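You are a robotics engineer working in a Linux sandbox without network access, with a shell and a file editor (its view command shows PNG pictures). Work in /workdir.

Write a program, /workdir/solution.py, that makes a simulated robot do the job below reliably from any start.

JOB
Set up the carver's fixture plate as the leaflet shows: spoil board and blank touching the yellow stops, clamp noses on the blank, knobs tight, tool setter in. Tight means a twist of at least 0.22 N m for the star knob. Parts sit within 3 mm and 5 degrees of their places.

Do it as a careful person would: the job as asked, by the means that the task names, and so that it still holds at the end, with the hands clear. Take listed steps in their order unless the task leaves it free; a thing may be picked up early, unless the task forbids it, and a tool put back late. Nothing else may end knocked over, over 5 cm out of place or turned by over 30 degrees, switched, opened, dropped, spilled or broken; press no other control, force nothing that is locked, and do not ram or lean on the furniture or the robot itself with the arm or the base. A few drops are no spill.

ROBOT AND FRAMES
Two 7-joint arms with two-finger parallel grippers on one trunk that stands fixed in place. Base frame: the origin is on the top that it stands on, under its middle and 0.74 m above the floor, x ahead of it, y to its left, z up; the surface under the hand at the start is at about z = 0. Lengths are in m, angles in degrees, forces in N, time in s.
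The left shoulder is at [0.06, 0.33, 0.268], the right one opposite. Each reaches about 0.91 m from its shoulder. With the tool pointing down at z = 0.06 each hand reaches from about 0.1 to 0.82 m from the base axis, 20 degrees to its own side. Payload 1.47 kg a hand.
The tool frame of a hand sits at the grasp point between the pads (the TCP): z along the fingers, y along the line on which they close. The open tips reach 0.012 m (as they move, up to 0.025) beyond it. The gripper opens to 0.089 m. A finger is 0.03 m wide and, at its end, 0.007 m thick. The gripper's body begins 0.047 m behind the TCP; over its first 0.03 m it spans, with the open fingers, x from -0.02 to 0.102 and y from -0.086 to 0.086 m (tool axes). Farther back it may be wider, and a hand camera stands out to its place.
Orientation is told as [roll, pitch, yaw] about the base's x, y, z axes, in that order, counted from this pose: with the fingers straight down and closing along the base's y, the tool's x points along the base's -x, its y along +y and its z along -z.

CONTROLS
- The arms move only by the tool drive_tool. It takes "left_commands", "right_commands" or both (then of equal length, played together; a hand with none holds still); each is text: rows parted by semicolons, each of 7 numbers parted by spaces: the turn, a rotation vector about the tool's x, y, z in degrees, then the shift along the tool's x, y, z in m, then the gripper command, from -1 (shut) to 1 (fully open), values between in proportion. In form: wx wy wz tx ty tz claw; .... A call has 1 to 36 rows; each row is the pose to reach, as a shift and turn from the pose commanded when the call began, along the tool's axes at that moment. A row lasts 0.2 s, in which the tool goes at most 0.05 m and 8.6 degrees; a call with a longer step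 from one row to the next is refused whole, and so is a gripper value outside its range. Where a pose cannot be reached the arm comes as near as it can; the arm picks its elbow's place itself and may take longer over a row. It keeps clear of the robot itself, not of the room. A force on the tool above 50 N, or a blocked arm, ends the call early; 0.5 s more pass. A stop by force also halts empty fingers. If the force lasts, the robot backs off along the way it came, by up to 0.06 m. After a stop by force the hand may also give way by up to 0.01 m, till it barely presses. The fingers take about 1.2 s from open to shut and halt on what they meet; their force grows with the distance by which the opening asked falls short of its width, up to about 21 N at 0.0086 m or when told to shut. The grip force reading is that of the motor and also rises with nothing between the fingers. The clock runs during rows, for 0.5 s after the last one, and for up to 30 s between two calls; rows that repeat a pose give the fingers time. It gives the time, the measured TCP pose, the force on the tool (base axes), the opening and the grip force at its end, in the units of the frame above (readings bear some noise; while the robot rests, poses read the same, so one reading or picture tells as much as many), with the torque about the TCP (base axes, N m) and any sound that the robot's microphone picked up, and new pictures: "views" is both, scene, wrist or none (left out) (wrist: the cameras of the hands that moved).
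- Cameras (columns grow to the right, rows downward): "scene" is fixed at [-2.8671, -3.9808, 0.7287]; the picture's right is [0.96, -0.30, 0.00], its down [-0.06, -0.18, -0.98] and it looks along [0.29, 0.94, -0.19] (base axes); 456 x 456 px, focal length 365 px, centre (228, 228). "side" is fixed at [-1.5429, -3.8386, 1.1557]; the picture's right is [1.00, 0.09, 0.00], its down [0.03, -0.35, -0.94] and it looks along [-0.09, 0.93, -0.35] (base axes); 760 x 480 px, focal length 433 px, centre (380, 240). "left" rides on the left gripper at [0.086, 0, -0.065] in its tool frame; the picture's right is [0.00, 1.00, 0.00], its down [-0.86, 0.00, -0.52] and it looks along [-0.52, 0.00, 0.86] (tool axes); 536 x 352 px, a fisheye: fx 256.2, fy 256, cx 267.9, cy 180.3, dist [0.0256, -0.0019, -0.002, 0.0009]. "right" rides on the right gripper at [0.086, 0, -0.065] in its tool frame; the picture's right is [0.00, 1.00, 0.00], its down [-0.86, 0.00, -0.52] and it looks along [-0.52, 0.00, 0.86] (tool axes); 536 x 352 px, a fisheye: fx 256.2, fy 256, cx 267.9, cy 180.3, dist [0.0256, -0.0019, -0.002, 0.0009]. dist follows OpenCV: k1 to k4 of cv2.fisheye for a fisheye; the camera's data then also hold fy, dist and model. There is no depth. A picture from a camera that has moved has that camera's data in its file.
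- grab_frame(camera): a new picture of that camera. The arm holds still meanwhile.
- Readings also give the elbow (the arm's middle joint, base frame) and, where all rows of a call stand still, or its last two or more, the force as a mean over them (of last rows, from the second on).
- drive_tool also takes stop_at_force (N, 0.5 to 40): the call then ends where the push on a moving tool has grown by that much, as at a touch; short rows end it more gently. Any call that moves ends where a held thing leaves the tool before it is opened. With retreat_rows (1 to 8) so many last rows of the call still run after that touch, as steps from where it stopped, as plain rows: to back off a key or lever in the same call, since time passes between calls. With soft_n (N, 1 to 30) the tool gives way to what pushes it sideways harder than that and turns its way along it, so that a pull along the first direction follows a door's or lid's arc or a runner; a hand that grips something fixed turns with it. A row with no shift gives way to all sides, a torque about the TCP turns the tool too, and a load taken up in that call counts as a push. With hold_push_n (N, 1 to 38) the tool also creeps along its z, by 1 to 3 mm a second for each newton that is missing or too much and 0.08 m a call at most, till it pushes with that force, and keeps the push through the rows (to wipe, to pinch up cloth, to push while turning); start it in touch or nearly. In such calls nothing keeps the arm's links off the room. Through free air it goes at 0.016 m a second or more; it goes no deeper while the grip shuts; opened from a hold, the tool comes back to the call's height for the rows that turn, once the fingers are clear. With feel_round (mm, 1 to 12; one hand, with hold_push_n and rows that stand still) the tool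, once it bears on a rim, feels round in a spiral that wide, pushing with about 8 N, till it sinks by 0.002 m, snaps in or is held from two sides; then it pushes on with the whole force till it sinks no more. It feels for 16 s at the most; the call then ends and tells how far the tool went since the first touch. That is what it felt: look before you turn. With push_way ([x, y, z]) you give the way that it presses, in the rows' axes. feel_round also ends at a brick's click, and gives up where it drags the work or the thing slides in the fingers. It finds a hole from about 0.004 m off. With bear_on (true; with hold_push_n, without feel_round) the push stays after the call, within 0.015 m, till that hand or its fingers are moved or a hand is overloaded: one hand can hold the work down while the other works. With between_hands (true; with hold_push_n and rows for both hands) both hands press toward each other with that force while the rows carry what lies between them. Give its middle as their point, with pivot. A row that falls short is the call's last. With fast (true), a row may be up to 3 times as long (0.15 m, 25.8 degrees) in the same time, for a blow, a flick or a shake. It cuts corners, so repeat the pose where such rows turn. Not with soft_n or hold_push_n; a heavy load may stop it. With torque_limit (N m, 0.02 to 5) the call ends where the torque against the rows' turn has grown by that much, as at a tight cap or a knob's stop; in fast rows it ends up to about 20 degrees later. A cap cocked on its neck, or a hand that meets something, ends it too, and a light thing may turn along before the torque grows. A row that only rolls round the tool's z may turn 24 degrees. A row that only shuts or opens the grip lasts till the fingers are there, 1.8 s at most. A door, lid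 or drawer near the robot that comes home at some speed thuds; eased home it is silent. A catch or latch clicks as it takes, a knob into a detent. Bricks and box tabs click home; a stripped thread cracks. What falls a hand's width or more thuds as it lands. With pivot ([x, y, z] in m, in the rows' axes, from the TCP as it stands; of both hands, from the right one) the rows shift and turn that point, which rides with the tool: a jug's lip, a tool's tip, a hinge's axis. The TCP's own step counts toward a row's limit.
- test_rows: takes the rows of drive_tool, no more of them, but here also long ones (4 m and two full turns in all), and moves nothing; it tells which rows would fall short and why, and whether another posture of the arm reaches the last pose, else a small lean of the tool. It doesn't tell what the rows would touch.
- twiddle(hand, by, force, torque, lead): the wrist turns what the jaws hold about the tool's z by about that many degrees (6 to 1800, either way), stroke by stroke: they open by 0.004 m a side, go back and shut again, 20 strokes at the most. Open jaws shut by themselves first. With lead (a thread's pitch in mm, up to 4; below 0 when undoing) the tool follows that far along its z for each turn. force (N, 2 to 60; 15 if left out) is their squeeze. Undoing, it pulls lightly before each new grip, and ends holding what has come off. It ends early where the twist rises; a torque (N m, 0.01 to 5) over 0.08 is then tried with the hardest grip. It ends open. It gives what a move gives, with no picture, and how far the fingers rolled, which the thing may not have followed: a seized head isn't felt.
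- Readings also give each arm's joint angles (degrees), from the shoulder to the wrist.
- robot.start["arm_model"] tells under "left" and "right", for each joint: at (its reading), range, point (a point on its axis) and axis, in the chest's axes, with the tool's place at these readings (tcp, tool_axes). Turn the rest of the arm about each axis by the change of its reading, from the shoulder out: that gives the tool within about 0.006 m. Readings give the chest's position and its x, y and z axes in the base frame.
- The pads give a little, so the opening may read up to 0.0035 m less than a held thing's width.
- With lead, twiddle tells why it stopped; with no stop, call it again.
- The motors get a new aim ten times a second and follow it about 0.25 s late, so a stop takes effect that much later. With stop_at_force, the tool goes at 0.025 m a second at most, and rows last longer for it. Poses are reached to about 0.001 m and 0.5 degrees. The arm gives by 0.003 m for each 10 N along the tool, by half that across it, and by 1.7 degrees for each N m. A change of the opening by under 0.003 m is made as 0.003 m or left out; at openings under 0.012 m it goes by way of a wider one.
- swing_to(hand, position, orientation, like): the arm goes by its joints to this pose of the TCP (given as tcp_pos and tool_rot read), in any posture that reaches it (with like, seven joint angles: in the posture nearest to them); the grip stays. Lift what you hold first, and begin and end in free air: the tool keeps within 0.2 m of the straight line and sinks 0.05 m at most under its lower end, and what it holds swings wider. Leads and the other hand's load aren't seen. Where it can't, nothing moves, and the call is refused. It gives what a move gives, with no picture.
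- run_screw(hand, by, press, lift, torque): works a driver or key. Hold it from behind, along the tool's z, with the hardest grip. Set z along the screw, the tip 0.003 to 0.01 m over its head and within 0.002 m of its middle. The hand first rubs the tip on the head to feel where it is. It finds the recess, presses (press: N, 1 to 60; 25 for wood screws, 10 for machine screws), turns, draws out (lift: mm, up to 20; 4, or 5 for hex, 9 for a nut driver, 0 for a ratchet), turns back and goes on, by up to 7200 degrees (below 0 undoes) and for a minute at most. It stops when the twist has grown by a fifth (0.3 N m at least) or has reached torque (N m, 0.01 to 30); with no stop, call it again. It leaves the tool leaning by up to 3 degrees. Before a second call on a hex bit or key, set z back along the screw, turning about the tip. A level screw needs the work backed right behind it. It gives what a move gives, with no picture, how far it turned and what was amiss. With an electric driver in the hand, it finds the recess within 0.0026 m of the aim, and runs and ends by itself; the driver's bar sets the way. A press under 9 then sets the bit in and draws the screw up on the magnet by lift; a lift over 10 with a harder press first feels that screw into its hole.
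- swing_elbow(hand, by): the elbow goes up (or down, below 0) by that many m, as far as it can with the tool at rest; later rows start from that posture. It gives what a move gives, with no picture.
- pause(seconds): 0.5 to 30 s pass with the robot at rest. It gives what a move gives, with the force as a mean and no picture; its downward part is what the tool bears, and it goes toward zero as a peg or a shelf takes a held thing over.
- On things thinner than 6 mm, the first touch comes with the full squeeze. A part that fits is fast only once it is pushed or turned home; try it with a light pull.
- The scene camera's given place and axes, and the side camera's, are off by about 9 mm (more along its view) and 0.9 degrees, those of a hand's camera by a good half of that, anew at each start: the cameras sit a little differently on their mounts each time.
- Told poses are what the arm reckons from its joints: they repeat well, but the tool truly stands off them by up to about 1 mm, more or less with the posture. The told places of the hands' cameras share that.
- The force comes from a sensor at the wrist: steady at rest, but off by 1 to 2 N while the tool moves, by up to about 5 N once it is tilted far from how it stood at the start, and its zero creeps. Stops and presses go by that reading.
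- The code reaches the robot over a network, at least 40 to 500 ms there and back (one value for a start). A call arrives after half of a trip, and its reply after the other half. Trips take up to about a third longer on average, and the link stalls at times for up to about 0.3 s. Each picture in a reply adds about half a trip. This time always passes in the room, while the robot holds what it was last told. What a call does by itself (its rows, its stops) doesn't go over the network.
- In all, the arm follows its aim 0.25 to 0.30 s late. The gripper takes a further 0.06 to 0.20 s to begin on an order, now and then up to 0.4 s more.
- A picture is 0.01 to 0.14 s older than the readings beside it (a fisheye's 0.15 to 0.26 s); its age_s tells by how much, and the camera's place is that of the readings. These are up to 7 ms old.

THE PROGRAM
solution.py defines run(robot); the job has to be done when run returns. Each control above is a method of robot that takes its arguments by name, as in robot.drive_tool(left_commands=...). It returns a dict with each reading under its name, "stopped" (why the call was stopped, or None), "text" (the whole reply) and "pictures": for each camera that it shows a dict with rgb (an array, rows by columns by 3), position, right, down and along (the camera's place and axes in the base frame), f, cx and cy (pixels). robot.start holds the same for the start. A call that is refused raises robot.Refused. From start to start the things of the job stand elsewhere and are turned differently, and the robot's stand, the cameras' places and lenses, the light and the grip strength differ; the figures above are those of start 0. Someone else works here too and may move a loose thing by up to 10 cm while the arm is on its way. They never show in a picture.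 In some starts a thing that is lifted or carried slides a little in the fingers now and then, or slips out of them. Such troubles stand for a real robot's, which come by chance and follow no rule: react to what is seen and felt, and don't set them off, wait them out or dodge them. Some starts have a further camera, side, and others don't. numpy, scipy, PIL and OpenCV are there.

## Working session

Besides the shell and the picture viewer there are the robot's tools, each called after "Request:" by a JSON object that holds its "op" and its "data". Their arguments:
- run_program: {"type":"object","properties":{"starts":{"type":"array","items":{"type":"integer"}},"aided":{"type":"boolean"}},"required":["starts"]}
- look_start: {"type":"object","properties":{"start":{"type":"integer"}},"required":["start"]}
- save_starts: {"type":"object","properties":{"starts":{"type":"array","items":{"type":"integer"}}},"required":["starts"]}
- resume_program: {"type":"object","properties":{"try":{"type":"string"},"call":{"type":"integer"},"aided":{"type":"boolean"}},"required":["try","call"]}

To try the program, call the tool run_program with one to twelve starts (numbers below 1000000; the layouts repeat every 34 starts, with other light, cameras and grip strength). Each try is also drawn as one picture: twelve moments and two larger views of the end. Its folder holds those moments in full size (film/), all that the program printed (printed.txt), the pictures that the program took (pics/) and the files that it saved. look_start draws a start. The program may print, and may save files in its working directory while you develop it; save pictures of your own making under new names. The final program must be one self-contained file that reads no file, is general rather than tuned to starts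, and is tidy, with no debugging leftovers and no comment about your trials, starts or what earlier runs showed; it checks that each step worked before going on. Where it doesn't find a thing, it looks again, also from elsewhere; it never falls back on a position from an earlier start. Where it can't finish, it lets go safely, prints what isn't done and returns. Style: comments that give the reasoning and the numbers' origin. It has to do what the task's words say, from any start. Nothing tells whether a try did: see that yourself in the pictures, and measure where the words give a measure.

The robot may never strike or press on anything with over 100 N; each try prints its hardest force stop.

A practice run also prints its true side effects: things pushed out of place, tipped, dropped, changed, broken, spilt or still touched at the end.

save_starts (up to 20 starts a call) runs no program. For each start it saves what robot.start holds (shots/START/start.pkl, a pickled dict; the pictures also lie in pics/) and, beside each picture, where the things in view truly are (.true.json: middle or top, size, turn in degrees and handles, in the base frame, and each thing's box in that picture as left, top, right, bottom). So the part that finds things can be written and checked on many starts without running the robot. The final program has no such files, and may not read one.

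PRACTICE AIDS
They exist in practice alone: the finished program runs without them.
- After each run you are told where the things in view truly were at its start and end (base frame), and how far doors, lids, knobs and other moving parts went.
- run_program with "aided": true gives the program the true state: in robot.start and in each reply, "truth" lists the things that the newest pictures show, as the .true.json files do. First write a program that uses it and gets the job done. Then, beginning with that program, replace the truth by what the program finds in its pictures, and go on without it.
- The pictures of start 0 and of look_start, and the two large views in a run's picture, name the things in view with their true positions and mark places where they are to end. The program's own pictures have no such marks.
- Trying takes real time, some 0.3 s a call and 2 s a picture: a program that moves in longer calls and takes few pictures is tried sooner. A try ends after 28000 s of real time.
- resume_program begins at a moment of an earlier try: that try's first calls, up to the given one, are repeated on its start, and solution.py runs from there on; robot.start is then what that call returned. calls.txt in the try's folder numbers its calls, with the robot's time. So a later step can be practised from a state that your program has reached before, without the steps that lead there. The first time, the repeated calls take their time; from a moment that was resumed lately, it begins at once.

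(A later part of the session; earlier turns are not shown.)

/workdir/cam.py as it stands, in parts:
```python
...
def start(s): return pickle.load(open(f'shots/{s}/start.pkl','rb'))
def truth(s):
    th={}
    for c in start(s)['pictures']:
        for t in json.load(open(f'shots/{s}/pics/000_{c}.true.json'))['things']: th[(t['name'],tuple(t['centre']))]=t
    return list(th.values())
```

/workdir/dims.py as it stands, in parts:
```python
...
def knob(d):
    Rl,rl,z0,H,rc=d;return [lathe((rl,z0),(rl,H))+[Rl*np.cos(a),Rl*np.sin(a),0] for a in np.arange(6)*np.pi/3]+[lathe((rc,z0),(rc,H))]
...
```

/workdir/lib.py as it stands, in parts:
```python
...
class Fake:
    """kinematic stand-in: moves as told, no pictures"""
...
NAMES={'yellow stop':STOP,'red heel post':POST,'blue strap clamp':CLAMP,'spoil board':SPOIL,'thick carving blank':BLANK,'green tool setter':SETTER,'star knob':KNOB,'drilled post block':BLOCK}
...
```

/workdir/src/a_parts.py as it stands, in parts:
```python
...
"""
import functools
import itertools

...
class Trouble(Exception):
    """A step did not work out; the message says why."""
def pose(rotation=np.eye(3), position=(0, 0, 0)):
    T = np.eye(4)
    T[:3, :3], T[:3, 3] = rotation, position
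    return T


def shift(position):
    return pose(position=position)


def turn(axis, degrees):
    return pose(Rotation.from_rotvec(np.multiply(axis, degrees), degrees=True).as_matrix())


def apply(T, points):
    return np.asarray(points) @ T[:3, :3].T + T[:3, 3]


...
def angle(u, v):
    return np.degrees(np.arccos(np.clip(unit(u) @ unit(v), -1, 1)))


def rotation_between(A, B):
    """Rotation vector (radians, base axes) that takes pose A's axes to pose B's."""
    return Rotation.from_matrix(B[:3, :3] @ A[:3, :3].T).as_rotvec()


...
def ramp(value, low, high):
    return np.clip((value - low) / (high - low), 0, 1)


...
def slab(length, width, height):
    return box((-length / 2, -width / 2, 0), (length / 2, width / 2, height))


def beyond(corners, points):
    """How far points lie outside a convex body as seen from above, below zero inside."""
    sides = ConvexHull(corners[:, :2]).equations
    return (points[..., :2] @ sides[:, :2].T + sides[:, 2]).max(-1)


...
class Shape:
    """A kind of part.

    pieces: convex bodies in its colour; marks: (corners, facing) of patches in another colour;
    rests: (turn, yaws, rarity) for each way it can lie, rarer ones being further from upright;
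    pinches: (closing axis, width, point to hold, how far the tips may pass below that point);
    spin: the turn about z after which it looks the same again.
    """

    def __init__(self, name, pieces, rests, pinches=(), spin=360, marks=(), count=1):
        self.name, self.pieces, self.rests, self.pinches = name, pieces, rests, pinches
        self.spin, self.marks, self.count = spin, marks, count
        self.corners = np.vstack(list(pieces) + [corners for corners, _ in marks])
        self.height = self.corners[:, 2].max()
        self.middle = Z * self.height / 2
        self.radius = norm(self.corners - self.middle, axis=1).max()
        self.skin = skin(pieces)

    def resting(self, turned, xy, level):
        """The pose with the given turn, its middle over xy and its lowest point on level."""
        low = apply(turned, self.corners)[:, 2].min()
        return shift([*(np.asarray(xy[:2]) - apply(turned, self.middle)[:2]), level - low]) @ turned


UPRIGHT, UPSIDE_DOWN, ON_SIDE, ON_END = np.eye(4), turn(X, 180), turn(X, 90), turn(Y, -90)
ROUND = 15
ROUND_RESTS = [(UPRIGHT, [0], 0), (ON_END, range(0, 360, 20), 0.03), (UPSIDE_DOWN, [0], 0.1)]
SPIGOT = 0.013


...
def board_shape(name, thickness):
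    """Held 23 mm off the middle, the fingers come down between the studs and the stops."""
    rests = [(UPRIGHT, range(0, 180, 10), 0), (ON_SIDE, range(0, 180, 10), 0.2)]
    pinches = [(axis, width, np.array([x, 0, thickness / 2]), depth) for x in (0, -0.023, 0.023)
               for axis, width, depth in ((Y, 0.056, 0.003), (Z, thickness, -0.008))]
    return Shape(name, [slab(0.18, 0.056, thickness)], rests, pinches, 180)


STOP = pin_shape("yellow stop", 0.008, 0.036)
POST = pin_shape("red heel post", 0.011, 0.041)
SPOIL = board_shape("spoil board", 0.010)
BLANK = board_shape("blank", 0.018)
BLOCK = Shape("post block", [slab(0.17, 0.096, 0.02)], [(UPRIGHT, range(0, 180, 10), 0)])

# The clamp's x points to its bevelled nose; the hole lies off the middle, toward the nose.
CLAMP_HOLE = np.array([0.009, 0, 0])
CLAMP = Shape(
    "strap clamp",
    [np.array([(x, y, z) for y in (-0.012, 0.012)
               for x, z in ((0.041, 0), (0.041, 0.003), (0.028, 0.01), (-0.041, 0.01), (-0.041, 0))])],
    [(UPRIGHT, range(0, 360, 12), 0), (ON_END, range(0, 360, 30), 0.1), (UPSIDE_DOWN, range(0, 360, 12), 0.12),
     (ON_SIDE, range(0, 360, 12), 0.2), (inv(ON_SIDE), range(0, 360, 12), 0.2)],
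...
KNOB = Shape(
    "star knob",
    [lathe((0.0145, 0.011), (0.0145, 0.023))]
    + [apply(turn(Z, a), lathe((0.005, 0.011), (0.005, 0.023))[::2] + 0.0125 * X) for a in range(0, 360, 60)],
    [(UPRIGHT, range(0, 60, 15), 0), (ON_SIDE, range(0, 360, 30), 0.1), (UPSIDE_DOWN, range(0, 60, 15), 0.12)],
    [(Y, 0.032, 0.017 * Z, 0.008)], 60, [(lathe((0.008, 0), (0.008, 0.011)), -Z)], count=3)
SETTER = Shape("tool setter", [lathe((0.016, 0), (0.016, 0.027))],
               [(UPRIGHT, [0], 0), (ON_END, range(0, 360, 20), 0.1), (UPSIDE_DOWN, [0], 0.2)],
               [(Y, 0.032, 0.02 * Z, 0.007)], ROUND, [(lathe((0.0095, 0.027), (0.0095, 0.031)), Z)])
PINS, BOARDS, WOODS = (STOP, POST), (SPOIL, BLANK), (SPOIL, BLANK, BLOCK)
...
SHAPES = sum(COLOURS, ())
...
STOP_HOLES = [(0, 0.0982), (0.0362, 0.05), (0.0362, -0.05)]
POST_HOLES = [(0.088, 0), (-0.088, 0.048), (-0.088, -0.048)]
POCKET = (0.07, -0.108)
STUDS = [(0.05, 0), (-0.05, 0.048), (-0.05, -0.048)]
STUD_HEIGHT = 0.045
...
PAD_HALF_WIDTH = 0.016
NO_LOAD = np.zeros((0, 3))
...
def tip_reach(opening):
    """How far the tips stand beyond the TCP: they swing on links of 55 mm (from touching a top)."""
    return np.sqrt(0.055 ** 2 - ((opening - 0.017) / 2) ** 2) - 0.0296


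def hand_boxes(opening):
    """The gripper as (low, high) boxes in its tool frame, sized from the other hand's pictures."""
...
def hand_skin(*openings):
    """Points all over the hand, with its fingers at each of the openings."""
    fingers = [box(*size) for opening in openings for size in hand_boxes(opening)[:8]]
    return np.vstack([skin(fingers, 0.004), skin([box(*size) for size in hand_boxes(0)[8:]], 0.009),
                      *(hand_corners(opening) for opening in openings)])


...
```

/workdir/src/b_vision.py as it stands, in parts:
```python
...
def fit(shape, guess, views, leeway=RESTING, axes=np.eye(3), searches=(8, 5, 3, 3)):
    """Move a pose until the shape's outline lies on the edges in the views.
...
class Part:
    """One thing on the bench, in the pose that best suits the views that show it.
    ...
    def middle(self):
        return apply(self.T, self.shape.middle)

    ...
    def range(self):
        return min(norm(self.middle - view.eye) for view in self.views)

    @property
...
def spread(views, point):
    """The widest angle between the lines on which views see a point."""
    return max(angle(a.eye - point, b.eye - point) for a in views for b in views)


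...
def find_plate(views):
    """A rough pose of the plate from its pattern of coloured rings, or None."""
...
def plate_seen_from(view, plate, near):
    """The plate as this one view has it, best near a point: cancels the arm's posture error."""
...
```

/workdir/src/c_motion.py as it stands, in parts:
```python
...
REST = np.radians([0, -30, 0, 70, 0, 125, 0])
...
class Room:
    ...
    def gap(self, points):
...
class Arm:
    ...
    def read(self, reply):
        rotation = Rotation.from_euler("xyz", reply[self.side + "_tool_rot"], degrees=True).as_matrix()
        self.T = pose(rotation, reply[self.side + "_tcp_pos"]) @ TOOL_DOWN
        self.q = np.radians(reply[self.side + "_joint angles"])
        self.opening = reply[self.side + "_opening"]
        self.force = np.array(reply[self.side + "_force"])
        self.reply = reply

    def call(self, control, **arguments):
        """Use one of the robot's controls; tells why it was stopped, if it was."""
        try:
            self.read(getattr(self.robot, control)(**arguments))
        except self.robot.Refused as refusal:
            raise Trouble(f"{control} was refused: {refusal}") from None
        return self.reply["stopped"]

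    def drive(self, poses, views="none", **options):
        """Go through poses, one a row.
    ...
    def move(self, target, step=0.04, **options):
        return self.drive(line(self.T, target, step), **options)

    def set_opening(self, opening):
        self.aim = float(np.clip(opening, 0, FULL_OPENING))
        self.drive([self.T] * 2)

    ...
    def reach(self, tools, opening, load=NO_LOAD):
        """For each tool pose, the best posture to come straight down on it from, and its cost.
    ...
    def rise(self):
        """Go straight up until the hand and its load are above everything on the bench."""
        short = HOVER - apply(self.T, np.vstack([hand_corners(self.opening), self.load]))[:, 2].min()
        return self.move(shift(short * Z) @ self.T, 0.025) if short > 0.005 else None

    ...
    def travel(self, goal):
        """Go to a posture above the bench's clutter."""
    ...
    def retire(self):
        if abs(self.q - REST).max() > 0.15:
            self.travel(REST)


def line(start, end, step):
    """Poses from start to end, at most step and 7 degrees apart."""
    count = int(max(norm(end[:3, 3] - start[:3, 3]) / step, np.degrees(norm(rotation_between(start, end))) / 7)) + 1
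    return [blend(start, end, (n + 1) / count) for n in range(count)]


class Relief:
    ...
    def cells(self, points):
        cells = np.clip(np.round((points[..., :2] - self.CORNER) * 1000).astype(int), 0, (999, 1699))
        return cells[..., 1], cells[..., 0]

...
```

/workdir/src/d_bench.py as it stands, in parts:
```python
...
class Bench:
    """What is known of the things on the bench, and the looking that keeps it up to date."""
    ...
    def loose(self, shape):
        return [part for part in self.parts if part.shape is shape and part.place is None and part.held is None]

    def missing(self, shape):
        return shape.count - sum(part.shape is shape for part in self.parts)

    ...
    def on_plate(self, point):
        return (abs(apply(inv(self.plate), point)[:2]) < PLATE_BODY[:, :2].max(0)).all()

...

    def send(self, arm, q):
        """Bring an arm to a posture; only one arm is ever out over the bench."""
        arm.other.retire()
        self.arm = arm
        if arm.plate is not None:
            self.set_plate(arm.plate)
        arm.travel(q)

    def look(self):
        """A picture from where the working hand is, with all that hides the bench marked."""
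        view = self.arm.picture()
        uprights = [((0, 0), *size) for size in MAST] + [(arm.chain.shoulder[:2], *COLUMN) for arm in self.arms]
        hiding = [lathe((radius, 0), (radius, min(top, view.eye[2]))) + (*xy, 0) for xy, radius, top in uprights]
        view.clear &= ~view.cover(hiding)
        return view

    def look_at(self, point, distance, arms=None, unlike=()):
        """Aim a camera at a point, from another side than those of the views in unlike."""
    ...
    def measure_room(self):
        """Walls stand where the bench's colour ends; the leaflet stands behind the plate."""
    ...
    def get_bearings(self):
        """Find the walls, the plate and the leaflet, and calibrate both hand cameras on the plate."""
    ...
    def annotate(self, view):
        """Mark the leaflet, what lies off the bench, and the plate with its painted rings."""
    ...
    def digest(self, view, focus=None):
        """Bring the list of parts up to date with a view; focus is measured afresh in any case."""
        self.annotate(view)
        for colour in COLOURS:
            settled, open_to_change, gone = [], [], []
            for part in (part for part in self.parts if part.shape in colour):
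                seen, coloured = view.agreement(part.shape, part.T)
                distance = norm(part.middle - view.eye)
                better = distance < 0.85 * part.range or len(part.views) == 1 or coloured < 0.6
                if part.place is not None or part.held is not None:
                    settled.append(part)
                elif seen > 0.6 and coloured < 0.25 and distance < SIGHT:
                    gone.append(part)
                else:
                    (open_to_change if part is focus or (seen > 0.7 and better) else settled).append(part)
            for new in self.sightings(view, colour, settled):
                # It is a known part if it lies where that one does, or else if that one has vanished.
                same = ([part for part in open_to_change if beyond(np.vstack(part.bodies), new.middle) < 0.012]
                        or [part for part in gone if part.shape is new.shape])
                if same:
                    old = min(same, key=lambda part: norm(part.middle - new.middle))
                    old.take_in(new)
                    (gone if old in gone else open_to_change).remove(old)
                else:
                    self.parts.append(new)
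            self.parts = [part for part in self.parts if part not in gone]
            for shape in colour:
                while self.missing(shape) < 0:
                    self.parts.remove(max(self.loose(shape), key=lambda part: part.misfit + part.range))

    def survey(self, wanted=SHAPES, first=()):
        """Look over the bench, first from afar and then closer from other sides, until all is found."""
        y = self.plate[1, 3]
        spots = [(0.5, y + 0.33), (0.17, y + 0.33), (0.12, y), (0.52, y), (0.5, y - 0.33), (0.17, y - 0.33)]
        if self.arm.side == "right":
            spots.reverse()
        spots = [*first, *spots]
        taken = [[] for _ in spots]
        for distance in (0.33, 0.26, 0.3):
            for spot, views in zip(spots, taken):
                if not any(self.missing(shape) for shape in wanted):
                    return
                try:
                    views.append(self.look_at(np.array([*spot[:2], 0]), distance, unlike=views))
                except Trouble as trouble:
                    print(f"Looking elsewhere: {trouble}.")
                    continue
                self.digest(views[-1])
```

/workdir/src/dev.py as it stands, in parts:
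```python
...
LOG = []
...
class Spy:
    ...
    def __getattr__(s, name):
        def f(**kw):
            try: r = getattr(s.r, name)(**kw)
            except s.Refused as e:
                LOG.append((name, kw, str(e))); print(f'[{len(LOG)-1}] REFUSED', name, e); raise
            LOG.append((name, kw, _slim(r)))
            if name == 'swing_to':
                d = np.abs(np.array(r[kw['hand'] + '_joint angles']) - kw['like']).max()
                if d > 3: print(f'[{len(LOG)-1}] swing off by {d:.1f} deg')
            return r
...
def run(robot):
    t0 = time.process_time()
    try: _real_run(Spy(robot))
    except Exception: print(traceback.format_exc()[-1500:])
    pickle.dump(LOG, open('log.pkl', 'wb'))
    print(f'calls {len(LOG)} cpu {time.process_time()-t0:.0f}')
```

```bash
cd /workdir && cat > src/e_plans.py <<'E'
# -------------------------------------------------------------------------------- planning grasps

# The tool's tilt about its closing axis. Past these limits the camera (below zero) or the
# gripper's back comes within 15 mm of the bench; they differ by 90, enough to stand a pin up.
TILTS = (-60, -45, -30, -15, 15, 30, 45, 60)
LEAST_TILT, MOST_TILT = -33, 63
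PAD = np.array(list(itertools.product(np.linspace(-PAD_HALF_WIDTH, PAD_HALF_WIDTH, 33), [0], np.linspace(-0.036, 0, 37))))

Grasp = collections.namedtuple("Grasp", "tool held width")
Way = collections.namedtuple("Way", "cost arm tool opening posture")


def workable(tool):
    """Whether the fingers close about level and the hand leans no more than it may."""
    tilt = np.degrees(np.arctan2(tool[2, 0], -tool[2, 2]))
    return abs(tool[2, 1]) < 0.43 and LEAST_TILT < tilt < MOST_TILT


def grasps(part, tilts):
    """The ways to pinch a part, tilted from whichever of its own axes points down the most."""
    shape, T = part.shape, part.T
    if shape.spin < 180 and 8 < part.lean < 172:
        T = T @ turn(Z, np.degrees(np.arctan2(T[2, 1], T[2, 0])))
    floor = apply(T, shape.corners)[:, 2].min()
    spins = range(0, 180, shape.spin) if abs(T[2, 2]) > 0.85 else [0]
    for spin, (axis, width, point, depth), sign, tilt in itertools.product(spins, shape.pinches, (1, -1), tilts):
        frame = T @ turn(Z, spin)
        down = min((side * other for other in (X, Y, Z) if other @ axis == 0 for side in (1, -1)),
                   key=lambda direction: frame[2, :3] @ direction)
        hand = pose(np.c_[np.cross(sign * axis, down), sign * axis, down]) @ turn(Y, tilt)
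        # The pads' lowest corner stays 1.5 mm above the floor; the point to hold lies midway across them.
        pad = apply(hand, PAD + tip_reach(width) * Z)
        level = (pad @ down).max() - min(depth, apply(frame, point)[2] - floor - 0.0015)
        spot = pad[abs(pad @ down - level) < 0.001].mean(0) if level < (pad @ down).max() else pad.mean(0)
        hand[:3, 3] = point - spot - (level - spot @ down) * down
        inside = apply(inv(hand), shape.skin)[:, None]
        body = hand_boxes(width)[8:]
        if workable(frame @ hand) and not ((inside > body[:, 0] - 0.005) & (inside < body[:, 1] + 0.005)).all(2).any():
            yield Grasp(frame @ hand, inv(hand), width)


def ways(arms, tools, widths, relief, slacks, load=NO_LOAD):
    """For each tool pose, the ways in which arms can come down on it with the fingers apart.

    The cost rises as the room beside the fingers, or the slack between them and the part, shrinks.
    """
    roomy = {}
    for n, (tool, width) in enumerate(zip(tools, widths)):
        options = []
        for slack in slacks if workable(tool) else ():
            opening = round(width + 2 * slack, 4)
            margin = relief.margin(apply(tool, hand_skin(width, opening)))
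            if margin:
                options.append((0.0015 / margin + 0.002 / slack + 0.012 * angle(tool[:3, 2], -Z), opening))
        if options:
            roomy[n] = min(options)
    found = [[] for _ in tools]
    for arm in arms if roomy else ():
        postures, costs = arm.reach([tools[n] for n in roomy], max(widths) + 0.012, load)
        for (n, (cost, opening)), posture, more in zip(roomy.items(), postures, costs):
            if np.isfinite(more):
                found[n].append(Way(cost + more, arm, tools[n], opening, posture))
    return found


def plan_delivery(arm, shape, grasp, goals, relief, square=False):
    """The best way to set a grasped part down in one of the goal poses, or None.

    square: the tool's axis has to be the part's, as for turning a knob.
    """
    if square and angle(grasp.held[:3, 2], -Z) > 4:
        return None
    tools = [goal @ inv(grasp.held) for goal in goals]
    # A board is nudged home with one finger, which takes the other one further out.
    slack = 0.007 if shape in BOARDS else 0.004
    found = ways([arm], tools, [grasp.width] * len(tools), relief, [slack], apply(grasp.held, shape.corners))
    return min(itertools.chain(*found), key=lambda way: way.cost, default=None)


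def plan_move(bench, part, goals, square=False):
    """The cheapest (way to pick, grasp) from which the part can go to one of the goals, or None."""
    relief = bench.relief(without=part)
    deliveries = {}
    for tilts in ((0,), TILTS):
        options = list(grasps(part, tilts))
        found = ways(bench.arms, [grasp.tool for grasp in options], [grasp.width for grasp in options],
                     relief, (0.008, 0.005, 0.003))
        picks = [(way.cost + 0.25 * (way.arm is not bench.arm), way, grasp) for grasp, some in zip(options, found) for way in some]
        best = (np.inf, None)
        for cost, way, grasp in sorted(picks, key=lambda pick: pick[0]):
            if cost + 0.8 > best[0]:
                break
            # Grasps that differ only by the part's symmetry are delivered alike.
            key = (way.arm, *grasp.held[2 * (part.shape.spin < 180):3].round(4).flat)
            if key not in deliveries:
                deliveries[key] = plan_delivery(way.arm, part.shape, grasp, goals, relief, square)
            if deliveries[key] is not None and cost + deliveries[key].cost < best[0]:
                best = (cost + deliveries[key].cost, (way, grasp))
        if best[1]:
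            return best[1]
    return None


def lay_bys(bench, part, upright):
    """Poses for a part on bare spots of the bench, where a hand can come straight down again."""
    y = bench.plate[1, 3]
    spots = np.array(list(itertools.product(np.arange(0.14, 0.62, 0.02), y + np.arange(-0.44, 0.45, 0.02), [0.03])))
    relief = bench.relief(without=part)
    room = cv2.distanceTransform((relief.height == 0).astype(np.uint8), cv2.DIST_L2, 5)[relief.cells(spots)] / 1000
    room = np.minimum(room, bench.room.gap(spots) - 0.03) - part.shape.radius
    handy = np.max([ramp(abs(norm(spots[:, :2] - arm.chain.shoulder[:2], axis=1) - 0.42), 0.2, 0.1) for arm in bench.arms], 0)
    # Not where it lies now, since something made that place awkward.
    away = norm(spots[:, :2] - part.middle[:2], axis=1)
    scores = np.where((room > 0.015) & (handy > 0) & (away > 0.05), np.minimum(room, 0.07) + 0.05 * handy - 0.04 * away, 0)
    turns = [UPRIGHT] if upright else [ON_END] if part.shape is CLAMP else [ON_END, inv(ON_END)]
    poses = []
    for _ in range(5):
        if scores.max() > 0:
            spot = spots[scores.argmax()]
            scores[norm(spots - spot, axis=1) < 0.12] = 0
            poses += [part.shape.resting(turn(Z, yaw) @ turned, spot, 0) for turned in turns for yaw in range(0, 360, 30)]
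    return poses
E
cat > src/f_job.py <<'E'
# -------------------------------------------------------------------------------------- the job

POCKET_DEPTH = 0.006
STACK = SPOIL.height + BLANK.height
# The leaflet's steps in their order, each part with its pose in the plate's frame.
STEPS = ([(STOP, shift([*xy, -SPIGOT])) for xy in STOP_HOLES]
         + [(SPOIL, turn(Z, 90)), (BLANK, shift(SPOIL.height * Z) @ turn(Z, 90))]
         + [(POST, shift([*xy, -SPIGOT])) for xy in POST_HOLES]
         + [(CLAMP, shift([*xy, STACK]) @ turn(Z, 180 * (xy[0] > 0)) @ shift(-CLAMP_HOLE)) for xy in STUDS]
         + [(KNOB, shift([*xy, STACK + CLAMP.height])) for xy in STUDS]
         + [(SETTER, shift([*POCKET, -POCKET_DEPTH]))])

# A push that counts as a touch: the force reading is off by up to 2 N while the tool moves.
TOUCH = 4.5
# A push that counts as running into something on a way that should be free.
BUMP = 8
# Near a touch each row goes 1 mm: a stop acts 0.25 s late and the arm gives 0.3 mm for each N.
CREEP = 0.001
# How far a held part may stray from where it was gripped, along and about the tool's axes.
IN_HAND = np.array([0.004, 0.0003, 0.002, 0.005, 0.1, 0.005])


class Job:
    def __init__(self, robot):
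        self.bench = Bench(robot)
        self.part = self.grasp = None

    @property
    def arm(self):
        return self.bench.arm

    def goals(self, shape, place):
        return [self.bench.plate @ place @ turn(Z, a) for a in range(0, 360, ROUND if shape is KNOB else shape.spin)]

    def install(self, shape, place):
        """Get one part into its place, by as many moves and fresh tries as that takes."""
        for _ in range(12):
            try:
                if self.fetch(shape, place):
                    self.seat(place)
                    return
                self.lay_by()
            except Trouble as trouble:
                print(f"{shape.name}: {trouble}.")
                self.recover()
        raise Trouble(f"the {shape.name} could not be put in its place")

    def choose(self, shape, place):
        """The next move as (part, way, grasp, whether it ends in the place).

        A part that cannot go there in one move is first stood on a bare spot; one that cannot
        be picked at all has its neighbours cleared away.
        """
        bench = self.bench
        footprint = apply(bench.plate @ place, shape.corners)
        parts = sorted(bench.loose(shape), key=lambda part: (not bench.on_plate(part.middle), part is not self.part,
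                                                             part.lean > 30, part.misfit > 0.4))
        if not parts:
            raise Trouble("none is to be seen")
        intruders = [part for part in bench.movable() if beyond(footprint, np.vstack(part.bodies)).min() < 0.004]
        for part in parts:
            if not bench.lying_on(part) and not set(intruders) - {part}:
                plan = plan_move(bench, part, self.goals(shape, place), shape is KNOB)
                if plan:
                    return part, *plan, True
        neighbours = sorted((part for part in bench.movable() if part not in parts),
                            key=lambda part: beyond(np.vstack(part.bodies), parts[0].middle))
        for part in [*intruders, *bench.lying_on(parts[0]), *parts, *neighbours[:2]]:
            for upright in (True, False) if part.lean > 45 else (True,):
                plan = not bench.lying_on(part) and plan_move(bench, part, lay_bys(bench, part, upright))
                if plan:
                    return part, *plan, False
        bench.inspect(parts[0])
        raise Trouble("no hand can get at it")

    def fetch(self, shape, place):
        """Pick up the part that has to move next; tells whether it can go straight to the place."""
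        bench = self.bench
        bench.survey(SHAPES if self.part is not None else [shape])
        looked_at = None
        for _ in range(8):
            self.part, way, self.grasp, direct = self.choose(shape, place)
            # Someone may move things while the arm is on its way, so the last look is from right above.
            near = way.arm is self.arm and norm((way.tool - self.arm.T)[:2, 3]) < 0.03
            bench.send(way.arm, way.posture, way.opening)
            if near and looked_at is self.part:
                self.pick(way)
                return direct
            bench.digest(bench.look(), self.part)
            if self.part in bench.parts and not self.part.certain:
                bench.inspect(self.part)
            if self.part not in bench.parts:
                raise Trouble("it is no longer where it was")
            looked_at = self.part
        raise Trouble("it does not stay in one place")

    def descend(self, tool, above):
        """Come down to a little above a tool pose, ready to stop at anything in the way."""
        arm, target = self.arm, shift(above * Z) @ tool
        over = shift((arm.T[2, 3] - target[2, 3]) * Z) @ target
        if arm.drive(line(arm.T, over, 0.01) + line(over, target, 0.005), stop_at_force=BUMP):
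            raise Trouble("the hand met something on its way down")

    def pick(self, way):
        arm, part, grasp = self.arm, self.part, self.grasp
        self.descend(way.tool, 0.008)
        if arm.move(way.tool, 2 * CREEP, stop_at_force=BUMP) and arm.T[2, 3] > way.tool[2, 3] + 0.002:
            raise Trouble("the fingers met something beside it")
        # The pads centre the part between them; along them it stays where it was.
        missed = (inv(arm.T) @ way.tool)[:3, 3] * (1, 0, 1)
        arm.set_opening(0)
        dev("grip", part.shape.name, arm.side, "opening", arm.opening, "missed", missed * 1000, "misfit", part.misfit, part.T[:3, 3], "tilt", angle(way.tool[:3, 2], -Z))
        # The pads give by up to 3.5 mm, and a knob is 3 mm wider over two opposite lobes.
        if not -0.0045 < arm.opening - grasp.width < 0.0035:
            raise Trouble("the fingers did not close on it")
        self.hold(shift(missed) @ grasp.held)
        if arm.move(shift(0.015 * Z) @ arm.T, 0.005) or arm.rise():
            raise Trouble("it did not come up with the hand")

    def hold(self, held):
        self.part.held, self.part.T = held, self.arm.T @ held
        self.grasp = self.grasp._replace(held=held)
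        self.arm.load = apply(held, self.part.shape.corners)

    def carry(self, goals, square=False):
        """Bring the held part over the handiest goal and see how it sits in the fingers by then."""
        arm, part = self.arm, self.part
        way = plan_delivery(arm, part.shape, self.grasp, goals, self.bench.relief(without=part), square)
        if way is None:
            raise Trouble("there is no room to set it down")
        goal = way.tool @ part.held
        arm.travel(way.posture)
        view = self.bench.look()
        self.bench.annotate(view)
        T, misfit = fit(part.shape, arm.T @ part.held, [view], IN_HAND, arm.T[:3, :3])
        change = inv(arm.T) @ T
        dev("in hand", (change[:3, 3] - part.held[:3, 3]) * 1000, np.degrees(rotation_between(part.held, change)), "misfit", misfit)
        self.hold(change)
        return goal, view

    def release(self, slack=0.004):
        """Open by a little and leave straight up."""
        arm, part = self.arm, self.part
        part.T = arm.T @ part.held
        arm.set_opening(self.grasp.width + 2 * slack)
        part.held, arm.load = None, NO_LOAD

    def lay_by(self):
        """Set the held part down on a bare spot."""
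        arm, part = self.arm, self.part
        relief = self.bench.relief(without=part)
        goals = lay_bys(self.bench, part, True)
        if plan_delivery(arm, part.shape, self.grasp, goals, relief) is None:
            goals = lay_bys(self.bench, part, False)
        goal, _ = self.carry(goals)
        tool = goal @ inv(part.held)
        self.descend(tool, 0.005)
        arm.move(shift(-0.006 * Z) @ tool, 0.7 * CREEP, stop_at_force=TOUCH)
        dev("lay by", (arm.T - tool)[:3, 3] * 1000, arm.force)
        self.release(0.006)
        part.views = part.views[:0]
        arm.rise()
        self.bench.digest(self.bench.look(), part)

    def recover(self):
        """After a mishap: put down what is still held, get clear, and look at what lies below."""
        arm, part = self.arm, self.part
        if part is not None and part.held is not None:
            if arm.opening > self.grasp.width - 0.006:
                arm.rise()
                return self.lay_by()
            self.bench.parts.remove(part)
            part.held, arm.load = None, NO_LOAD
        arm.set_opening(max(arm.aim, arm.opening + 0.008))
        arm.rise()
        self.bench.digest(self.bench.look(), part)

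    def seat(self, place):
        bench, arm, part = self.bench, self.arm, self.part
        goal, view = self.carry(self.goals(part.shape, place), part.shape is KNOB)
        place = inv(bench.plate) @ goal
        plate = plate_seen_from(view, bench.plate, goal[:3, 3])
        dev("plate", (plate - bench.plate)[:3, 3] * 1000)
        tool = plate @ place @ inv(part.held)
        if part.shape in BOARDS:
            self.butt_against_stops(tool)
        elif part.shape is KNOB:
            self.screw_down(tool)
        else:
            self.insert(tool, {CLAMP: STUD_HEIGHT - STACK, SETTER: POCKET_DEPTH}.get(part.shape, SPIGOT))
        arm.rise()
        part.place = place
        part.T = bench.plate @ place
        view = bench.look()
        bench.digest(view)

    def insert(self, tool, depth):
        """Push a pin or the setter into its hole, or a clamp over its stud; depth: the way it goes in."""
        arm = self.arm
        self.descend(tool, depth + 0.004)
        stopped = arm.move(shift(-0.004 * Z) @ tool, CREEP, stop_at_force=BUMP)
        dev("insert", bool(stopped), (arm.T - tool)[:3, 3] * 1000, arm.force)
        if arm.T[2, 3] - tool[2, 3] > 0.003:
            arm.drive([arm.T] * 3, hold_push_n=12, feel_round=4, push_way=(-arm.T[2, :3]).tolist())
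            dev("feel", arm.reply["stopped"], (arm.T - tool)[:3, 3] * 1000, arm.force, arm.reply["text"].split("\n")[-1])
        if arm.T[2, 3] - tool[2, 3] > 0.003:
            raise Trouble("it does not go in")
        self.release()

    def butt_against_stops(self, tool):
        """Set a board down short of the stops, slide it up to them, and square it with one finger."""
        arm, (ahead, along) = self.arm, self.bench.plate[:3, :2].T

        def touch(way, name):
            stopped = arm.move(shift(way) @ arm.T, 0.6 * CREEP, stop_at_force=TOUCH)
            dev("touch", name, bool(stopped), (arm.T - tool)[:3, 3] * 1000, arm.force)
            if not stopped:
                raise Trouble(f"it does not meet the {name}")

        self.descend(shift(-0.0025 * (ahead + along)) @ tool, 0.004)
        touch(-0.01 * Z, "plate")
        arm.move(shift(0.001 * Z) @ arm.T)
        touch(0.008 * along, "end stop")
        touch(0.008 * ahead, "side stops")
        touch(-0.005 * Z, "plate")
        self.release(0.003)
        touch(0.009 * ahead, "side stops")
        arm.move(shift(-0.003 * ahead) @ arm.T)

    def screw_down(self, tool):
        arm = self.arm
        self.descend(tool, STUD_HEIGHT - STACK - CLAMP.height + 0.004)
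        stopped = arm.move(tool, CREEP, stop_at_force=TOUCH)
        dev("knob on stud", bool(stopped), (arm.T - tool)[:3, 3] * 1000, arm.force, np.degrees(arm.q))
        for _ in range(3):
            stopped = arm.call("twiddle", hand=arm.side, by=720, lead=1.25, torque=0.3)
            dev("twiddle", (arm.T - tool)[:3, 3] * 1000, arm.force, np.degrees(arm.q), arm.reply["text"])
            if stopped:
                break
        self.release()


def run(robot):
    job = Job(robot)
    job.bench.get_bearings()
    job.bench.survey()
    for shape, place in STEPS:
        job.install(shape, place)
    for arm in job.bench.arms:
        arm.retire()
E
python3 - <<'E'
p='/workdir/src/a_parts.py';s=open(p).read()
s=s.replace("import functools\n","import collections\nimport functools\n")
s=s.replace('''    rests = [(UPRIGHT, range(0, 180, 10), 0), (ON_SIDE, range(0, 180, 10), 0.2)]
    pinches = [(axis, width, np.array([x, 0, thickness / 2]), depth) for x in (0, -0.023, 0.023)
               for axis, width, depth in ((Y, 0.056, 0.003), (Z, thickness, -0.008))]
    return Shape(name, [slab(0.18, 0.056, thickness)], rests, pinches, 180)''','''    pinches = [(Y, 0.056, np.array([x, 0, thickness / 2]), 0.003) for x in (0, -0.023, 0.023)]
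    return Shape(name, [slab(0.18, 0.056, thickness)], FLAT_RESTS, pinches, 180)''')
s=s.replace('''[(UPRIGHT, range(0, 180, 10), 0)])

# The clamp''','''FLAT_RESTS)

# The clamp''').replace("SPIGOT = 0.013\n","FLAT_RESTS = [(UPRIGHT, range(0, 180, 10), 0)]\nSPIGOT = 0.013\n")
s=s.replace("rests: (turn, yaws, rarity) for each way it can lie, rarer ones being further from upright;","rests: (turn, yaws, rarity) for each way it can lie on a level top;")
open(p,'w').write(s)
p='/workdir/src/b_vision.py';s=open(p).read()
s=s.replace('''        return min(norm(self.middle - view.eye) for view in self.views)
''','''        return min((norm(self.middle - view.eye) for view in self.views), default=1.0)

    @property
    def certain(self):
        """Seen from close by; anything but a plain upright pose also needs a second view."""
        return self.range < 0.27 and self.misfit < 0.45 and (self.lean < 3 or spread(self.views, self.middle) > 25)
''')
open(p,'w').write(s)
p='/workdir/src/d_bench.py';s=open(p).read()
s=s.replace('''    def missing(self''','''    def movable(self):
        return [part for shape in SHAPES if shape is not BLOCK for part in self.loose(shape)]

    def lying_on(self, part):
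        """The loose parts that rest on a part or hang over it."""
        outline = np.vstack(part.bodies)
        return [other for other in self.movable() if other.middle[2] > part.middle[2] + 0.002
                and beyond(outline, apply(other.T, other.shape.skin)).min() < 0.001]

    def missing(self''')
s=s.replace('''    def send(self, arm, q):
        """Bring an arm to a posture; only one arm is ever out over the bench."""''','''    def send(self, arm, q, opening=None):
        """Bring an arm to a posture; only one arm is ever out over the bench."""''')
s=s.replace('''        arm.travel(q)

''','''        if opening is not None and opening < arm.aim:
            arm.set_opening(opening)
        arm.travel(q)
        if opening is not None and opening > arm.aim:
            arm.set_opening(opening)

''')
s=s.replace('''    def survey(''','''    def inspect(self, part):
        """Look at a part from close by and from other sides, until its pose is beyond doubt."""
        taken = part.views[-1:]
        for _ in range(3):
            taken.append(self.look_at(part.middle, 0.2, unlike=taken))
            self.digest(taken[-1], part)
            if part not in self.parts or part.certain:
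                return

    def survey(''')
s=s.replace("len(part.views) == 1 or","len(part.views) < 2 or")
open(p,'w').write(s)
p='/workdir/src/dev.py';s=open(p).read()
s+='''def dev(*a):
    print(f'[{len(LOG)-1}]', *[np.round(x, 4 if np.abs(x).max() < 0.7 and np.ndim(x) == 0 else 2 if np.abs(x).max() > 0.7 else 3) if isinstance(x, (float, np.ndarray)) else x for x in a])
'''
s=s.replace("if d > 3:","if d > 20:")
s=s.replace("    print(f'calls","    print('\\n' * 0 + '.' * 1500)\n    print(f'calls") if False else s
open(p,'w').write(s)
E
cat >> lib.py <<'E'
def dev(*a):print(*a)
def true_bench(s):
    import cam
    d=cam.start(s);b=Bench(Fake(d));T=cam.truth(s)
    b.overviews=[a.view() for a in b.arms];b.plate=find_plate(b.overviews)
    if b.plate is None:b.plate=shift([.3326,{9:.098,19:.1}[s],.018])
    b.plate=shift([.3326 if b.plate[0,3]>.31 else .28,round(b.plate[1,3],1),.018])
    b.measure_room();b.room.left=b.plate[1,3]+.6
    for t in T:
        if t['name']=='leaflet':b.room.leaflet=shift([*t['centre'][:2],0])@turn(Z,t['yaw']+90)@shift([-.0965,0,0])
    if not any(t['name']=='drilled post block' for t in T):T.append(dict(name='drilled post block',centre=[b.plate[0,3]+.12,b.plate[1,3]+.273,.01],yaw=90,tilt=0))
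    for t in T:
        sh=NAMES.get(t['name'])
        if sh is None:continue
        p=Part.__new__(Part);p.shape=sh;p.held=p.place=None;p.misfit=0;p.views=[]
        p.T=sh.resting(turn(Z,t['yaw']+90*(sh is CLAMP))@turn(Y,t['tilt']),t['centre'],0);b.parts.append(p)
    for a in b.arms:a.q=REST
    return b
E
cat > t10.py <<'E'
from lib import *
for s in map(int,sys.argv[1:]):
    b=true_bench(s);j=Job.__new__(Job);j.bench=b;j.part=None;b.inspect=lambda p:None;out=[];t0=time.time()
    for shape,place in STEPS:
        if not b.loose(shape):continue
        for k in range(4):
            try:p,way,g,direct=j.choose(shape,place)
            except Trouble as e:
                p=b.loose(shape)[0];out.append(f'!!{shape.name}{p.middle[:2].round(2)}l{p.lean:.0f}');direct=True;break
            b.arm=way.arm;tilt=angle(way.tool[:3,2],-Z)
            out.append(f"{p.shape.name.split()[-1][:3]}{way.arm.side[0].upper()}{'' if tilt<2 else round(tilt)}{'' if direct else '>'}{'' if way.cost<2 else f'({way.cost:.1f})'}")
            if direct:break
            R=b.relief(p);w=plan_delivery(way.arm,p.shape,g,lay_bys(b,p,True),R) or plan_delivery(way.arm,p.shape,g,lay_bys(b,p,False),R)
            p.T=w.tool@g.held
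        p.place=place;p.T=b.plate@place
    print(s,' '.join(out),f'{time.time()-t0:.0f}s',flush=True)
E
(python3 t10.py $(seq 0 16) > /tmp/o1 2>&1 &  python3 t10.py $(seq 17 33) > /tmp/o2 2>&1; wait); cat /tmp/o1 /tmp/o2
```

```text
0 stoR stoL30 stoL> stoL30> stoL boaR15 blaR posL posL posR30> posL claR claR claR30 knoR knoR knoL30>(2.0) knoR setR30 6s
1 stoL stoL stoL15> stoL30> stoL30 boaR blaR posL posL30 posL claR claL45(2.3) claL knoL knoL knoL30>(2.0) knoL30> knoL setR 6s
2 stoL stoL blaL>(2.3) posR15> boaL15> boaL> blaL posL posR posR claR claR claL knoL knoR knoR15> knoR setR45(2.5) 6s
3 stoL30 stoL stoR15 posR> boaR blaR posL posL posL claR claR claL30 knoR knoR knoL setL 3s
4 stoL stoL stoL boaL15 blaL posL posL posL claR claR claL knoL knoR knoR30> knoR setR30 3s
5 stoL30 stoL15 stoL boaL15 blaL posL posL15 posL15 claL claR claR knoL knoR knoL setL 4s
6 stoL30 stoL stoL boaL15 blaL posL posL15 posL15 claL claR claR knoR knoR knoL setL 4s
7 stoL30 stoL stoR boaR15 blaR posL posL posL claR claL30 claR30 knoR knoR knoL setL15 3s
8 stoL30 stoL stoL boaR posL> posL30> posL> posL> posL posR claL45 claR claR knoL knoR knoR30> knoR setR 5s
9 stoL15 stoL30 stoL boaR blaL posL posL30 claL> claL> knoL> knoL> claL claL setL> knoL> knoL> knoL> knoL15> knoL setL 13s
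10 stoL stoL claL> posL> boaR15> blaR> boaR15 posR posR posL claR claL knoR> knoR> knoR> knoR> knoR knoR30> knoR setL30 11s
11 stoL30 stoL(2.9) blaR30> boaL30> boaL30> boaL15> blaR posL posL15 posL claL claR claR knoR knoR knoR30> knoR setL 9s
12 stoL stoL stoR posR15> blaR> claL45>(2.3) knoL45>(2.8) blaR posR posR15 claR> claR> setR> knoR30> claR claR claR knoR30> knoR setR 11s
13 stoL stoR stoR boaR15 blaR posL15 posR posL claL claR setR> setR> setR> setR> knoR knoR knoR15> knoR> knoR> knoR> 8s
14 stoL stoL stoL boaL15 blaL posL15 posL posR30> posR30 claR claR claL knoR knoL knoL setR 4s
15 stoL stoL stoL30(2.1) boaL15 blaL posR15 posR posL15 claR45(2.0) claR claL knoL knoR knoR setR 4s
16 stoR stoL stoL boaR blaR posR posR posR30> posL claR claR claR knoL knoR knoR setL15 3s
17 stoL30 stoL stoL boaR blaR posL15 posL posL claL claR claR30 knoR knoL knoL setR 3s
18 stoL stoL30 boaR> blaR> blaR> blaR> boaR posL posL posL> posL> posL> posL> claR15 claR claL knoR knoR15> knoR knoR45>(3.1) knoR> knoR> knoR> !!tool setter[ 0.2  -0.25]l0 14s
19 stoL15 stoL stoL boaL blaR posR posL15 claL> claL> claL> claL> claL setL 8s
20 stoL stoL stoL boaR blaR posL posL30 posL claR claR claR knoR knoR knoL30> knoL setR 3s
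21 stoL stoL stoL30> stoL30> stoR boaR blaR posR15 posR posL claL claL15 claR15 knoR knoL knoL setR 4s
22 stoL stoL stoR boaR blaR posL posL posL claR15 claL claR knoL knoR knoR setR15 2s
23 stoR stoR stoR15 posR19> posR15> blaR> boaL30>(2.6) blaR posL posL posL claR30(2.3) claL30 claR30 knoR knoL knoR setR 6s
24 stoL stoL stoR blaL> posL> posL30>(2.3) posL> blaL posL posL15 claR claR claR knoR knoR knoL setL 5s
25 stoR stoR15 stoR boaR blaL posL posR claR> claR> claL> claL> claR claR knoR knoR knoR15> knoR setL 5s
26 stoR stoR15 posL15> posL> claL> claL> posL19> boaL blaL posL posR claR> setR> setR> setR> claR claR knoL knoR knoR 13s
27 stoL stoR blaL30> posL> posR> posL> !!spoil board[0.07 0.2 ]l0 blaL15 posR posL claL claR claL knoR15> knoR knoR30> knoR knoR15> knoR setR 8s
28 stoL15 stoR stoR posR19> boaR blaR posR15 posR posL claR15 claR knoR> knoR> knoR> knoR> knoR knoR 6s
29 stoL stoL stoL boaR15 blaR posL posL posL claR claR claR30 knoR knoL knoL30> knoL setL15 4s
30 stoL stoL stoL boaR blaR posR posR posL60> posL claR claR claR45(2.5) knoR knoR knoR setR 3s
31 stoL30 stoL stoL boaL30> boaL blaL posL posL15 posL> posL> posL60>(2.5) posL15 claR30(2.1) claR claL30(2.0) knoL knoR knoR setR 6s
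32 stoL stoL15 stoL boaL30> boaL blaL posL claL> claL> knoR> claR> knoL30> knoL> knoL> knoL> claL claL30 knoR knoR setR 11s
33 stoL stoL stoL> stoL> stoL60>(2.7) stoL boaL30> boaL15 blaL posL posL15 posR claL claL claR knoR knoR knoR30> knoR setR 6s
```

```bash
cd /workdir && ls src && cat > t11.py <<'E'
from lib import *
s=int(sys.argv[1]);n=int(sys.argv[2])
b=true_bench(s);print('plate',b.plate[:3,3],'leaflet',b.room.leaflet[:3,3],b.room.left,b.room.front)
for shape,place in STEPS[:n]:
    p=b.loose(shape)[0];p.place=place;p.T=b.plate@place
shape,place=STEPS[n]
for p in b.loose(shape):
    R=b.relief(p);print(p.shape.name,p.middle,'lean',round(p.lean),'on it',[q.shape.name for q in b.lying_on(p)])
    for tilts in((0,),TILTS):
        G=list(grasps(p,tilts))
        m=[R.margin(apply(g.tool,hand_skin(g.width,round(g.width+.006,4)))) for g in G]
        print(' grasps',len(G),'with room',np.count_nonzero(m),[(a.side,int(np.isfinite(a.reach([g.tool for g in G],G[0].width+.012)[1]).sum())) for a in b.arms])
    for g in list(grasps(p,(0,)))[:6]:
        goals=[b.plate@place@turn(Z,a) for a in range(0,360,ROUND if shape is KNOB else shape.spin)]
        tools=[T@inv(g.held) for T in goals]
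        print('  delivery margins',[R.margin(apply(T,hand_skin(g.width,round(g.width+(.014 if shape in BOARDS else .008),4)))) for T in tools][:8],[(a.side,int(np.isfinite(a.reach(tools,g.width+.012,apply(g.held,shape.corners))[1]).sum())) for a in b.arms])
E
for a in "9 7" "13 10" "2 3" "24 3" "18 3" "10 11"; do echo "== $a"; python3 t11.py $a; done
```

```text
a_parts.py
b_vision.py
c_motion.py
d_bench.py
dev.py
e_plans.py
f_job.py
== 9 7
plate [0.3326 0.1    0.018 ] leaflet [0.5166 0.104  0.    ] 0.7 0.7376
red heel post [0.199  0.298  0.0205] lean 0 on it []
 grasps 24 with room 24 [('left', 0), ('right', 0)]
 grasps 144 with room 144 [('left', 26), ('right', 35)]
  delivery margins [np.float64(0.012), np.float64(0.012), np.float64(0.012), np.float64(0.005), np.float64(0.005), np.float64(0.003), np.float64(0.005), np.float64(0.003)] [('left', 24), ('right', 24)]
  delivery margins [np.float64(0.012), np.float64(0.012), np.float64(0.008), np.float64(0.005), np.float64(0.005), np.float64(0.003), np.float64(0.005), np.float64(0.003)] [('left', 24), ('right', 24)]
  delivery margins [np.float64(0.012), np.float64(0.012), np.float64(0.012), np.float64(0.005), np.float64(0.005), np.float64(0.003), np.float64(0.005), np.float64(0.003)] [('left', 24), ('right', 24)]
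  delivery margins [np.float64(0.012), np.float64(0.012), np.float64(0.008), np.float64(0.005), np.float64(0.005), np.float64(0.003), np.float64(0.005), np.float64(0.003)] [('left', 24), ('right', 24)]
  delivery margins [np.float64(0.012), np.float64(0.012), np.float64(0.012), np.float64(0.005), np.float64(0.005), np.float64(0.003), np.float64(0.005), np.float64(0.003)] [('left', 24), ('right', 24)]
  delivery margins [np.float64(0.012), np.float64(0.012), np.float64(0.008), np.float64(0.005), np.float64(0.005), np.float64(0.003), np.float64(0.005), np.float64(0.003)] [('left', 24), ('right', 24)]
== 13 10
plate [ 0.3326 -0.1     0.018 ] leaflet [ 0.5125 -0.1553  0.    ] 0.5 0.7476
strap clamp [ 0.32  -0.386  0.005] lean 0 on it []
 grasps 6 with room 6 [('left', 0), ('right', 4)]
 grasps 36 with room 35 [('left', 12), ('right', 33)]
  delivery margins [np.float64(0.005)] [('left', 1), ('right', 1)]
  delivery margins [np.float64(0.005)] [('left', 1), ('right', 1)]
  delivery margins [np.float64(0.005)] [('left', 1), ('right', 1)]
  delivery margins [np.float64(0.005)] [('left', 1), ('right', 1)]
  delivery margins [np.float64(0.005)] [('left', 1), ('right', 1)]
  delivery margins [np.float64(0.005)] [('left', 1), ('right', 1)]
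== 2 3
plate [0.3326 0.2    0.018 ] leaflet [0.5276 0.0876 0.    ] 0.8 0.7426
spoil board [0.155 0.507 0.005] lean 0 on it []
 grasps 6 with room 6 [('left', 0), ('right', 0)]
 grasps 36 with room 36 [('left', 12), ('right', 0)]
  delivery margins [0.0, 0.0] [('left', 2), ('right', 2)]
  delivery margins [0.0, 0.0] [('left', 2), ('right', 2)]
  delivery margins [np.float64(0.002), np.float64(0.002)] [('left', 2), ('right', 2)]
  delivery margins [np.float64(0.002), np.float64(0.002)] [('left', 2), ('right', 1)]
  delivery margins [np.float64(0.002), np.float64(0.002)] [('left', 2), ('right', 1)]
  delivery margins [np.float64(0.002), np.float64(0.002)] [('left', 2), ('right', 2)]
== 24 3
plate [0.3326 0.1    0.018 ] leaflet [0.5255 0.068  0.    ] 0.7 0.7426
spoil board [0.176 0.35  0.005] lean 0 on it []
 grasps 6 with room 6 [('left', 0), ('right', 0)]
 grasps 36 with room 36 [('left', 0), ('right', 0)]
  delivery margins [0.0, 0.0] [('left', 2), ('right', 2)]
  delivery margins [0.0, 0.0] [('left', 2), ('right', 2)]
  delivery margins [np.float64(0.002), np.float64(0.002)] [('left', 2), ('right', 2)]
  delivery margins [np.float64(0.002), np.float64(0.002)] [('left', 2), ('right', 2)]
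  delivery margins [np.float64(0.002), np.float64(0.002)] [('left', 2), ('right', 2)]
  delivery margins [np.float64(0.002), np.float64(0.002)] [('left', 2), ('right', 2)]
== 18 3
plate [ 0.28  -0.1    0.018] leaflet [ 0.494 -0.082  0.   ] 0.5 0.6950000000000001
spoil board [0.209 0.23  0.005] lean 0 on it []
 grasps 6 with room 6 [('left', 0), ('right', 3)]
 grasps 36 with room 36 [('left', 21), ('right', 17)]
  delivery margins [0.0, 0.0] [('left', 2), ('right', 2)]
  delivery margins [0.0, 0.0] [('left', 2), ('right', 2)]
  delivery margins [np.float64(0.002), np.float64(0.002)] [('left', 2), ('right', 2)]
  delivery margins [np.float64(0.002), np.float64(0.002)] [('left', 2), ('right', 2)]
  delivery margins [np.float64(0.002), np.float64(0.002)] [('left', 2), ('right', 2)]
  delivery margins [np.float64(0.002), np.float64(0.002)] [('left', 2), ('right', 2)]
== 10 11
plate [ 0.3326 -0.1     0.018 ] leaflet [ 0.5266 -0.1434  0.    ] 0.5 0.7525999999999999
star knob [ 0.485  -0.433   0.0115] lean 0 on it []
 grasps 6 with room 6 [('left', 0), ('right', 6)]
 grasps 36 with room 36 [('left', 0), ('right', 26)]
  delivery margins [np.float64(0.012), np.float64(0.012), np.float64(0.012), np.float64(0.012), np.float64(0.012), np.float64(0.012), np.float64(0.012), np.float64(0.012)] [('left', 24), ('right', 24)]
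  delivery margins [np.float64(0.012), np.float64(0.012), np.float64(0.012), np.float64(0.012), np.float64(0.012), np.float64(0.012), np.float64(0.012), np.float64(0.012)] [('left', 24), ('right', 24)]
  delivery margins [np.float64(0.012), np.float64(0.012), np.float64(0.012), np.float64(0.012), np.float64(0.012), np.float64(0.012), np.float64(0.012), np.float64(0.012)] [('left', 24), ('right', 24)]
  delivery margins [np.float64(0.012), np.float64(0.012), np.float64(0.012), np.float64(0.012), np.float64(0.012), np.float64(0.012), np.float64(0.012), np.float64(0.012)] [('left', 24), ('right', 24)]
  delivery margins [np.float64(0.012), np.float64(0.012), np.float64(0.012), np.float64(0.012), np.float64(0.012), np.float64(0.012), np.float64(0.012), np.float64(0.012)] [('left', 24), ('right', 24)]
  delivery margins [np.float64(0.012), np.float64(0.012), np.float64(0.012), np.float64(0.012), np.float64(0.012), np.float64(0.012), np.float64(0.012), np.float64(0.012)] [('left', 24), ('right', 24)]
star knob [ 0.231  -0.416   0.0115] lean 0 on it []
 grasps 6 with room 6 [('left', 0), ('right', 0)]
 grasps 36 with room 36 [('left', 3), ('right', 21)]
  delivery margins [np.float64(0.012), np.float64(0.012), np.float64(0.012), np.float64(0.012), np.float64(0.012), np.float64(0.012), np.float64(0.012), np.float64(0.012)] [('left', 24), ('right', 24)]
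  delivery margins [np.float64(0.012), np.float64(0.012), np.float64(0.012), np.float64(0.012), np.float64(0.012), np.float64(0.012), np.float64(0.012), np.float64(0.012)] [('left', 24), ('right', 24)]
  delivery margins [np.float64(0.012), np.float64(0.012), np.float64(0.012), np.float64(0.012), np.float64(0.012), np.float64(0.012), np.float64(0.012), np.float64(0.012)] [('left', 24), ('right', 24)]
  delivery margins [np.float64(0.012), np.float64(0.012), np.float64(0.012), np.float64(0.012), np.float64(0.012), np.float64(0.012), np.float64(0.012), np.float64(0.012)] [('left', 24), ('right', 24)]
  delivery margins [np.float64(0.012), np.float64(0.012), np.float64(0.012), np.float64(0.012), np.float64(0.012), np.float64(0.012), np.float64(0.012), np.float64(0.012)] [('left', 24), ('right', 24)]
  delivery margins [np.float64(0.012), np.float64(0.012), np.float64(0.012), np.float64(0.012), np.float64(0.012), np.float64(0.012), np.float64(0.012), np.float64(0.012)] [('left', 24), ('right', 24)]
star knob [ 0.33   -0.482   0.0115] lean 0 on it []
 grasps 6 with room 6 [('left', 0), ('right', 6)]
 grasps 36 with room 36 [('left', 1), ('right', 28)]
  delivery margins [np.float64(0.012), np.float64(0.012), np.float64(0.012), np.float64(0.012), np.float64(0.012), np.float64(0.012), np.float64(0.012), np.float64(0.012)] [('left', 24), ('right', 24)]
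  delivery margins [np.float64(0.012), np.float64(0.012), np.float64(0.012), np.float64(0.012), np.float64(0.012), np.float64(0.012), np.float64(0.012), np.float64(0.012)] [('left', 24), ('right', 24)]
  delivery margins [np.float64(0.012), np.float64(0.012), np.float64(0.012), np.float64(0.012), np.float64(0.012), np.float64(0.012), np.float64(0.012), np.float64(0.012)] [('left', 24), ('right', 24)]
  delivery margins [np.float64(0.012), np.float64(0.012), np.float64(0.012), np.float64(0.012), np.float64(0.012), np.float64(0.012), np.float64(0.012), np.float64(0.012)] [('left', 24), ('right', 24)]
  delivery margins [np.float64(0.012), np.float64(0.012), np.float64(0.012), np.float64(0.012), np.float64(0.012), np.float64(0.012), np.float64(0.012), np.float64(0.012)] [('left', 24), ('right', 24)]
  delivery margins [np.float64(0.012), np.float64(0.012), np.float64(0.012), np.float64(0.012), np.float64(0.012), np.float64(0.012), np.float64(0.012), np.float64(0.012)] [('left', 24), ('right', 24)]
```

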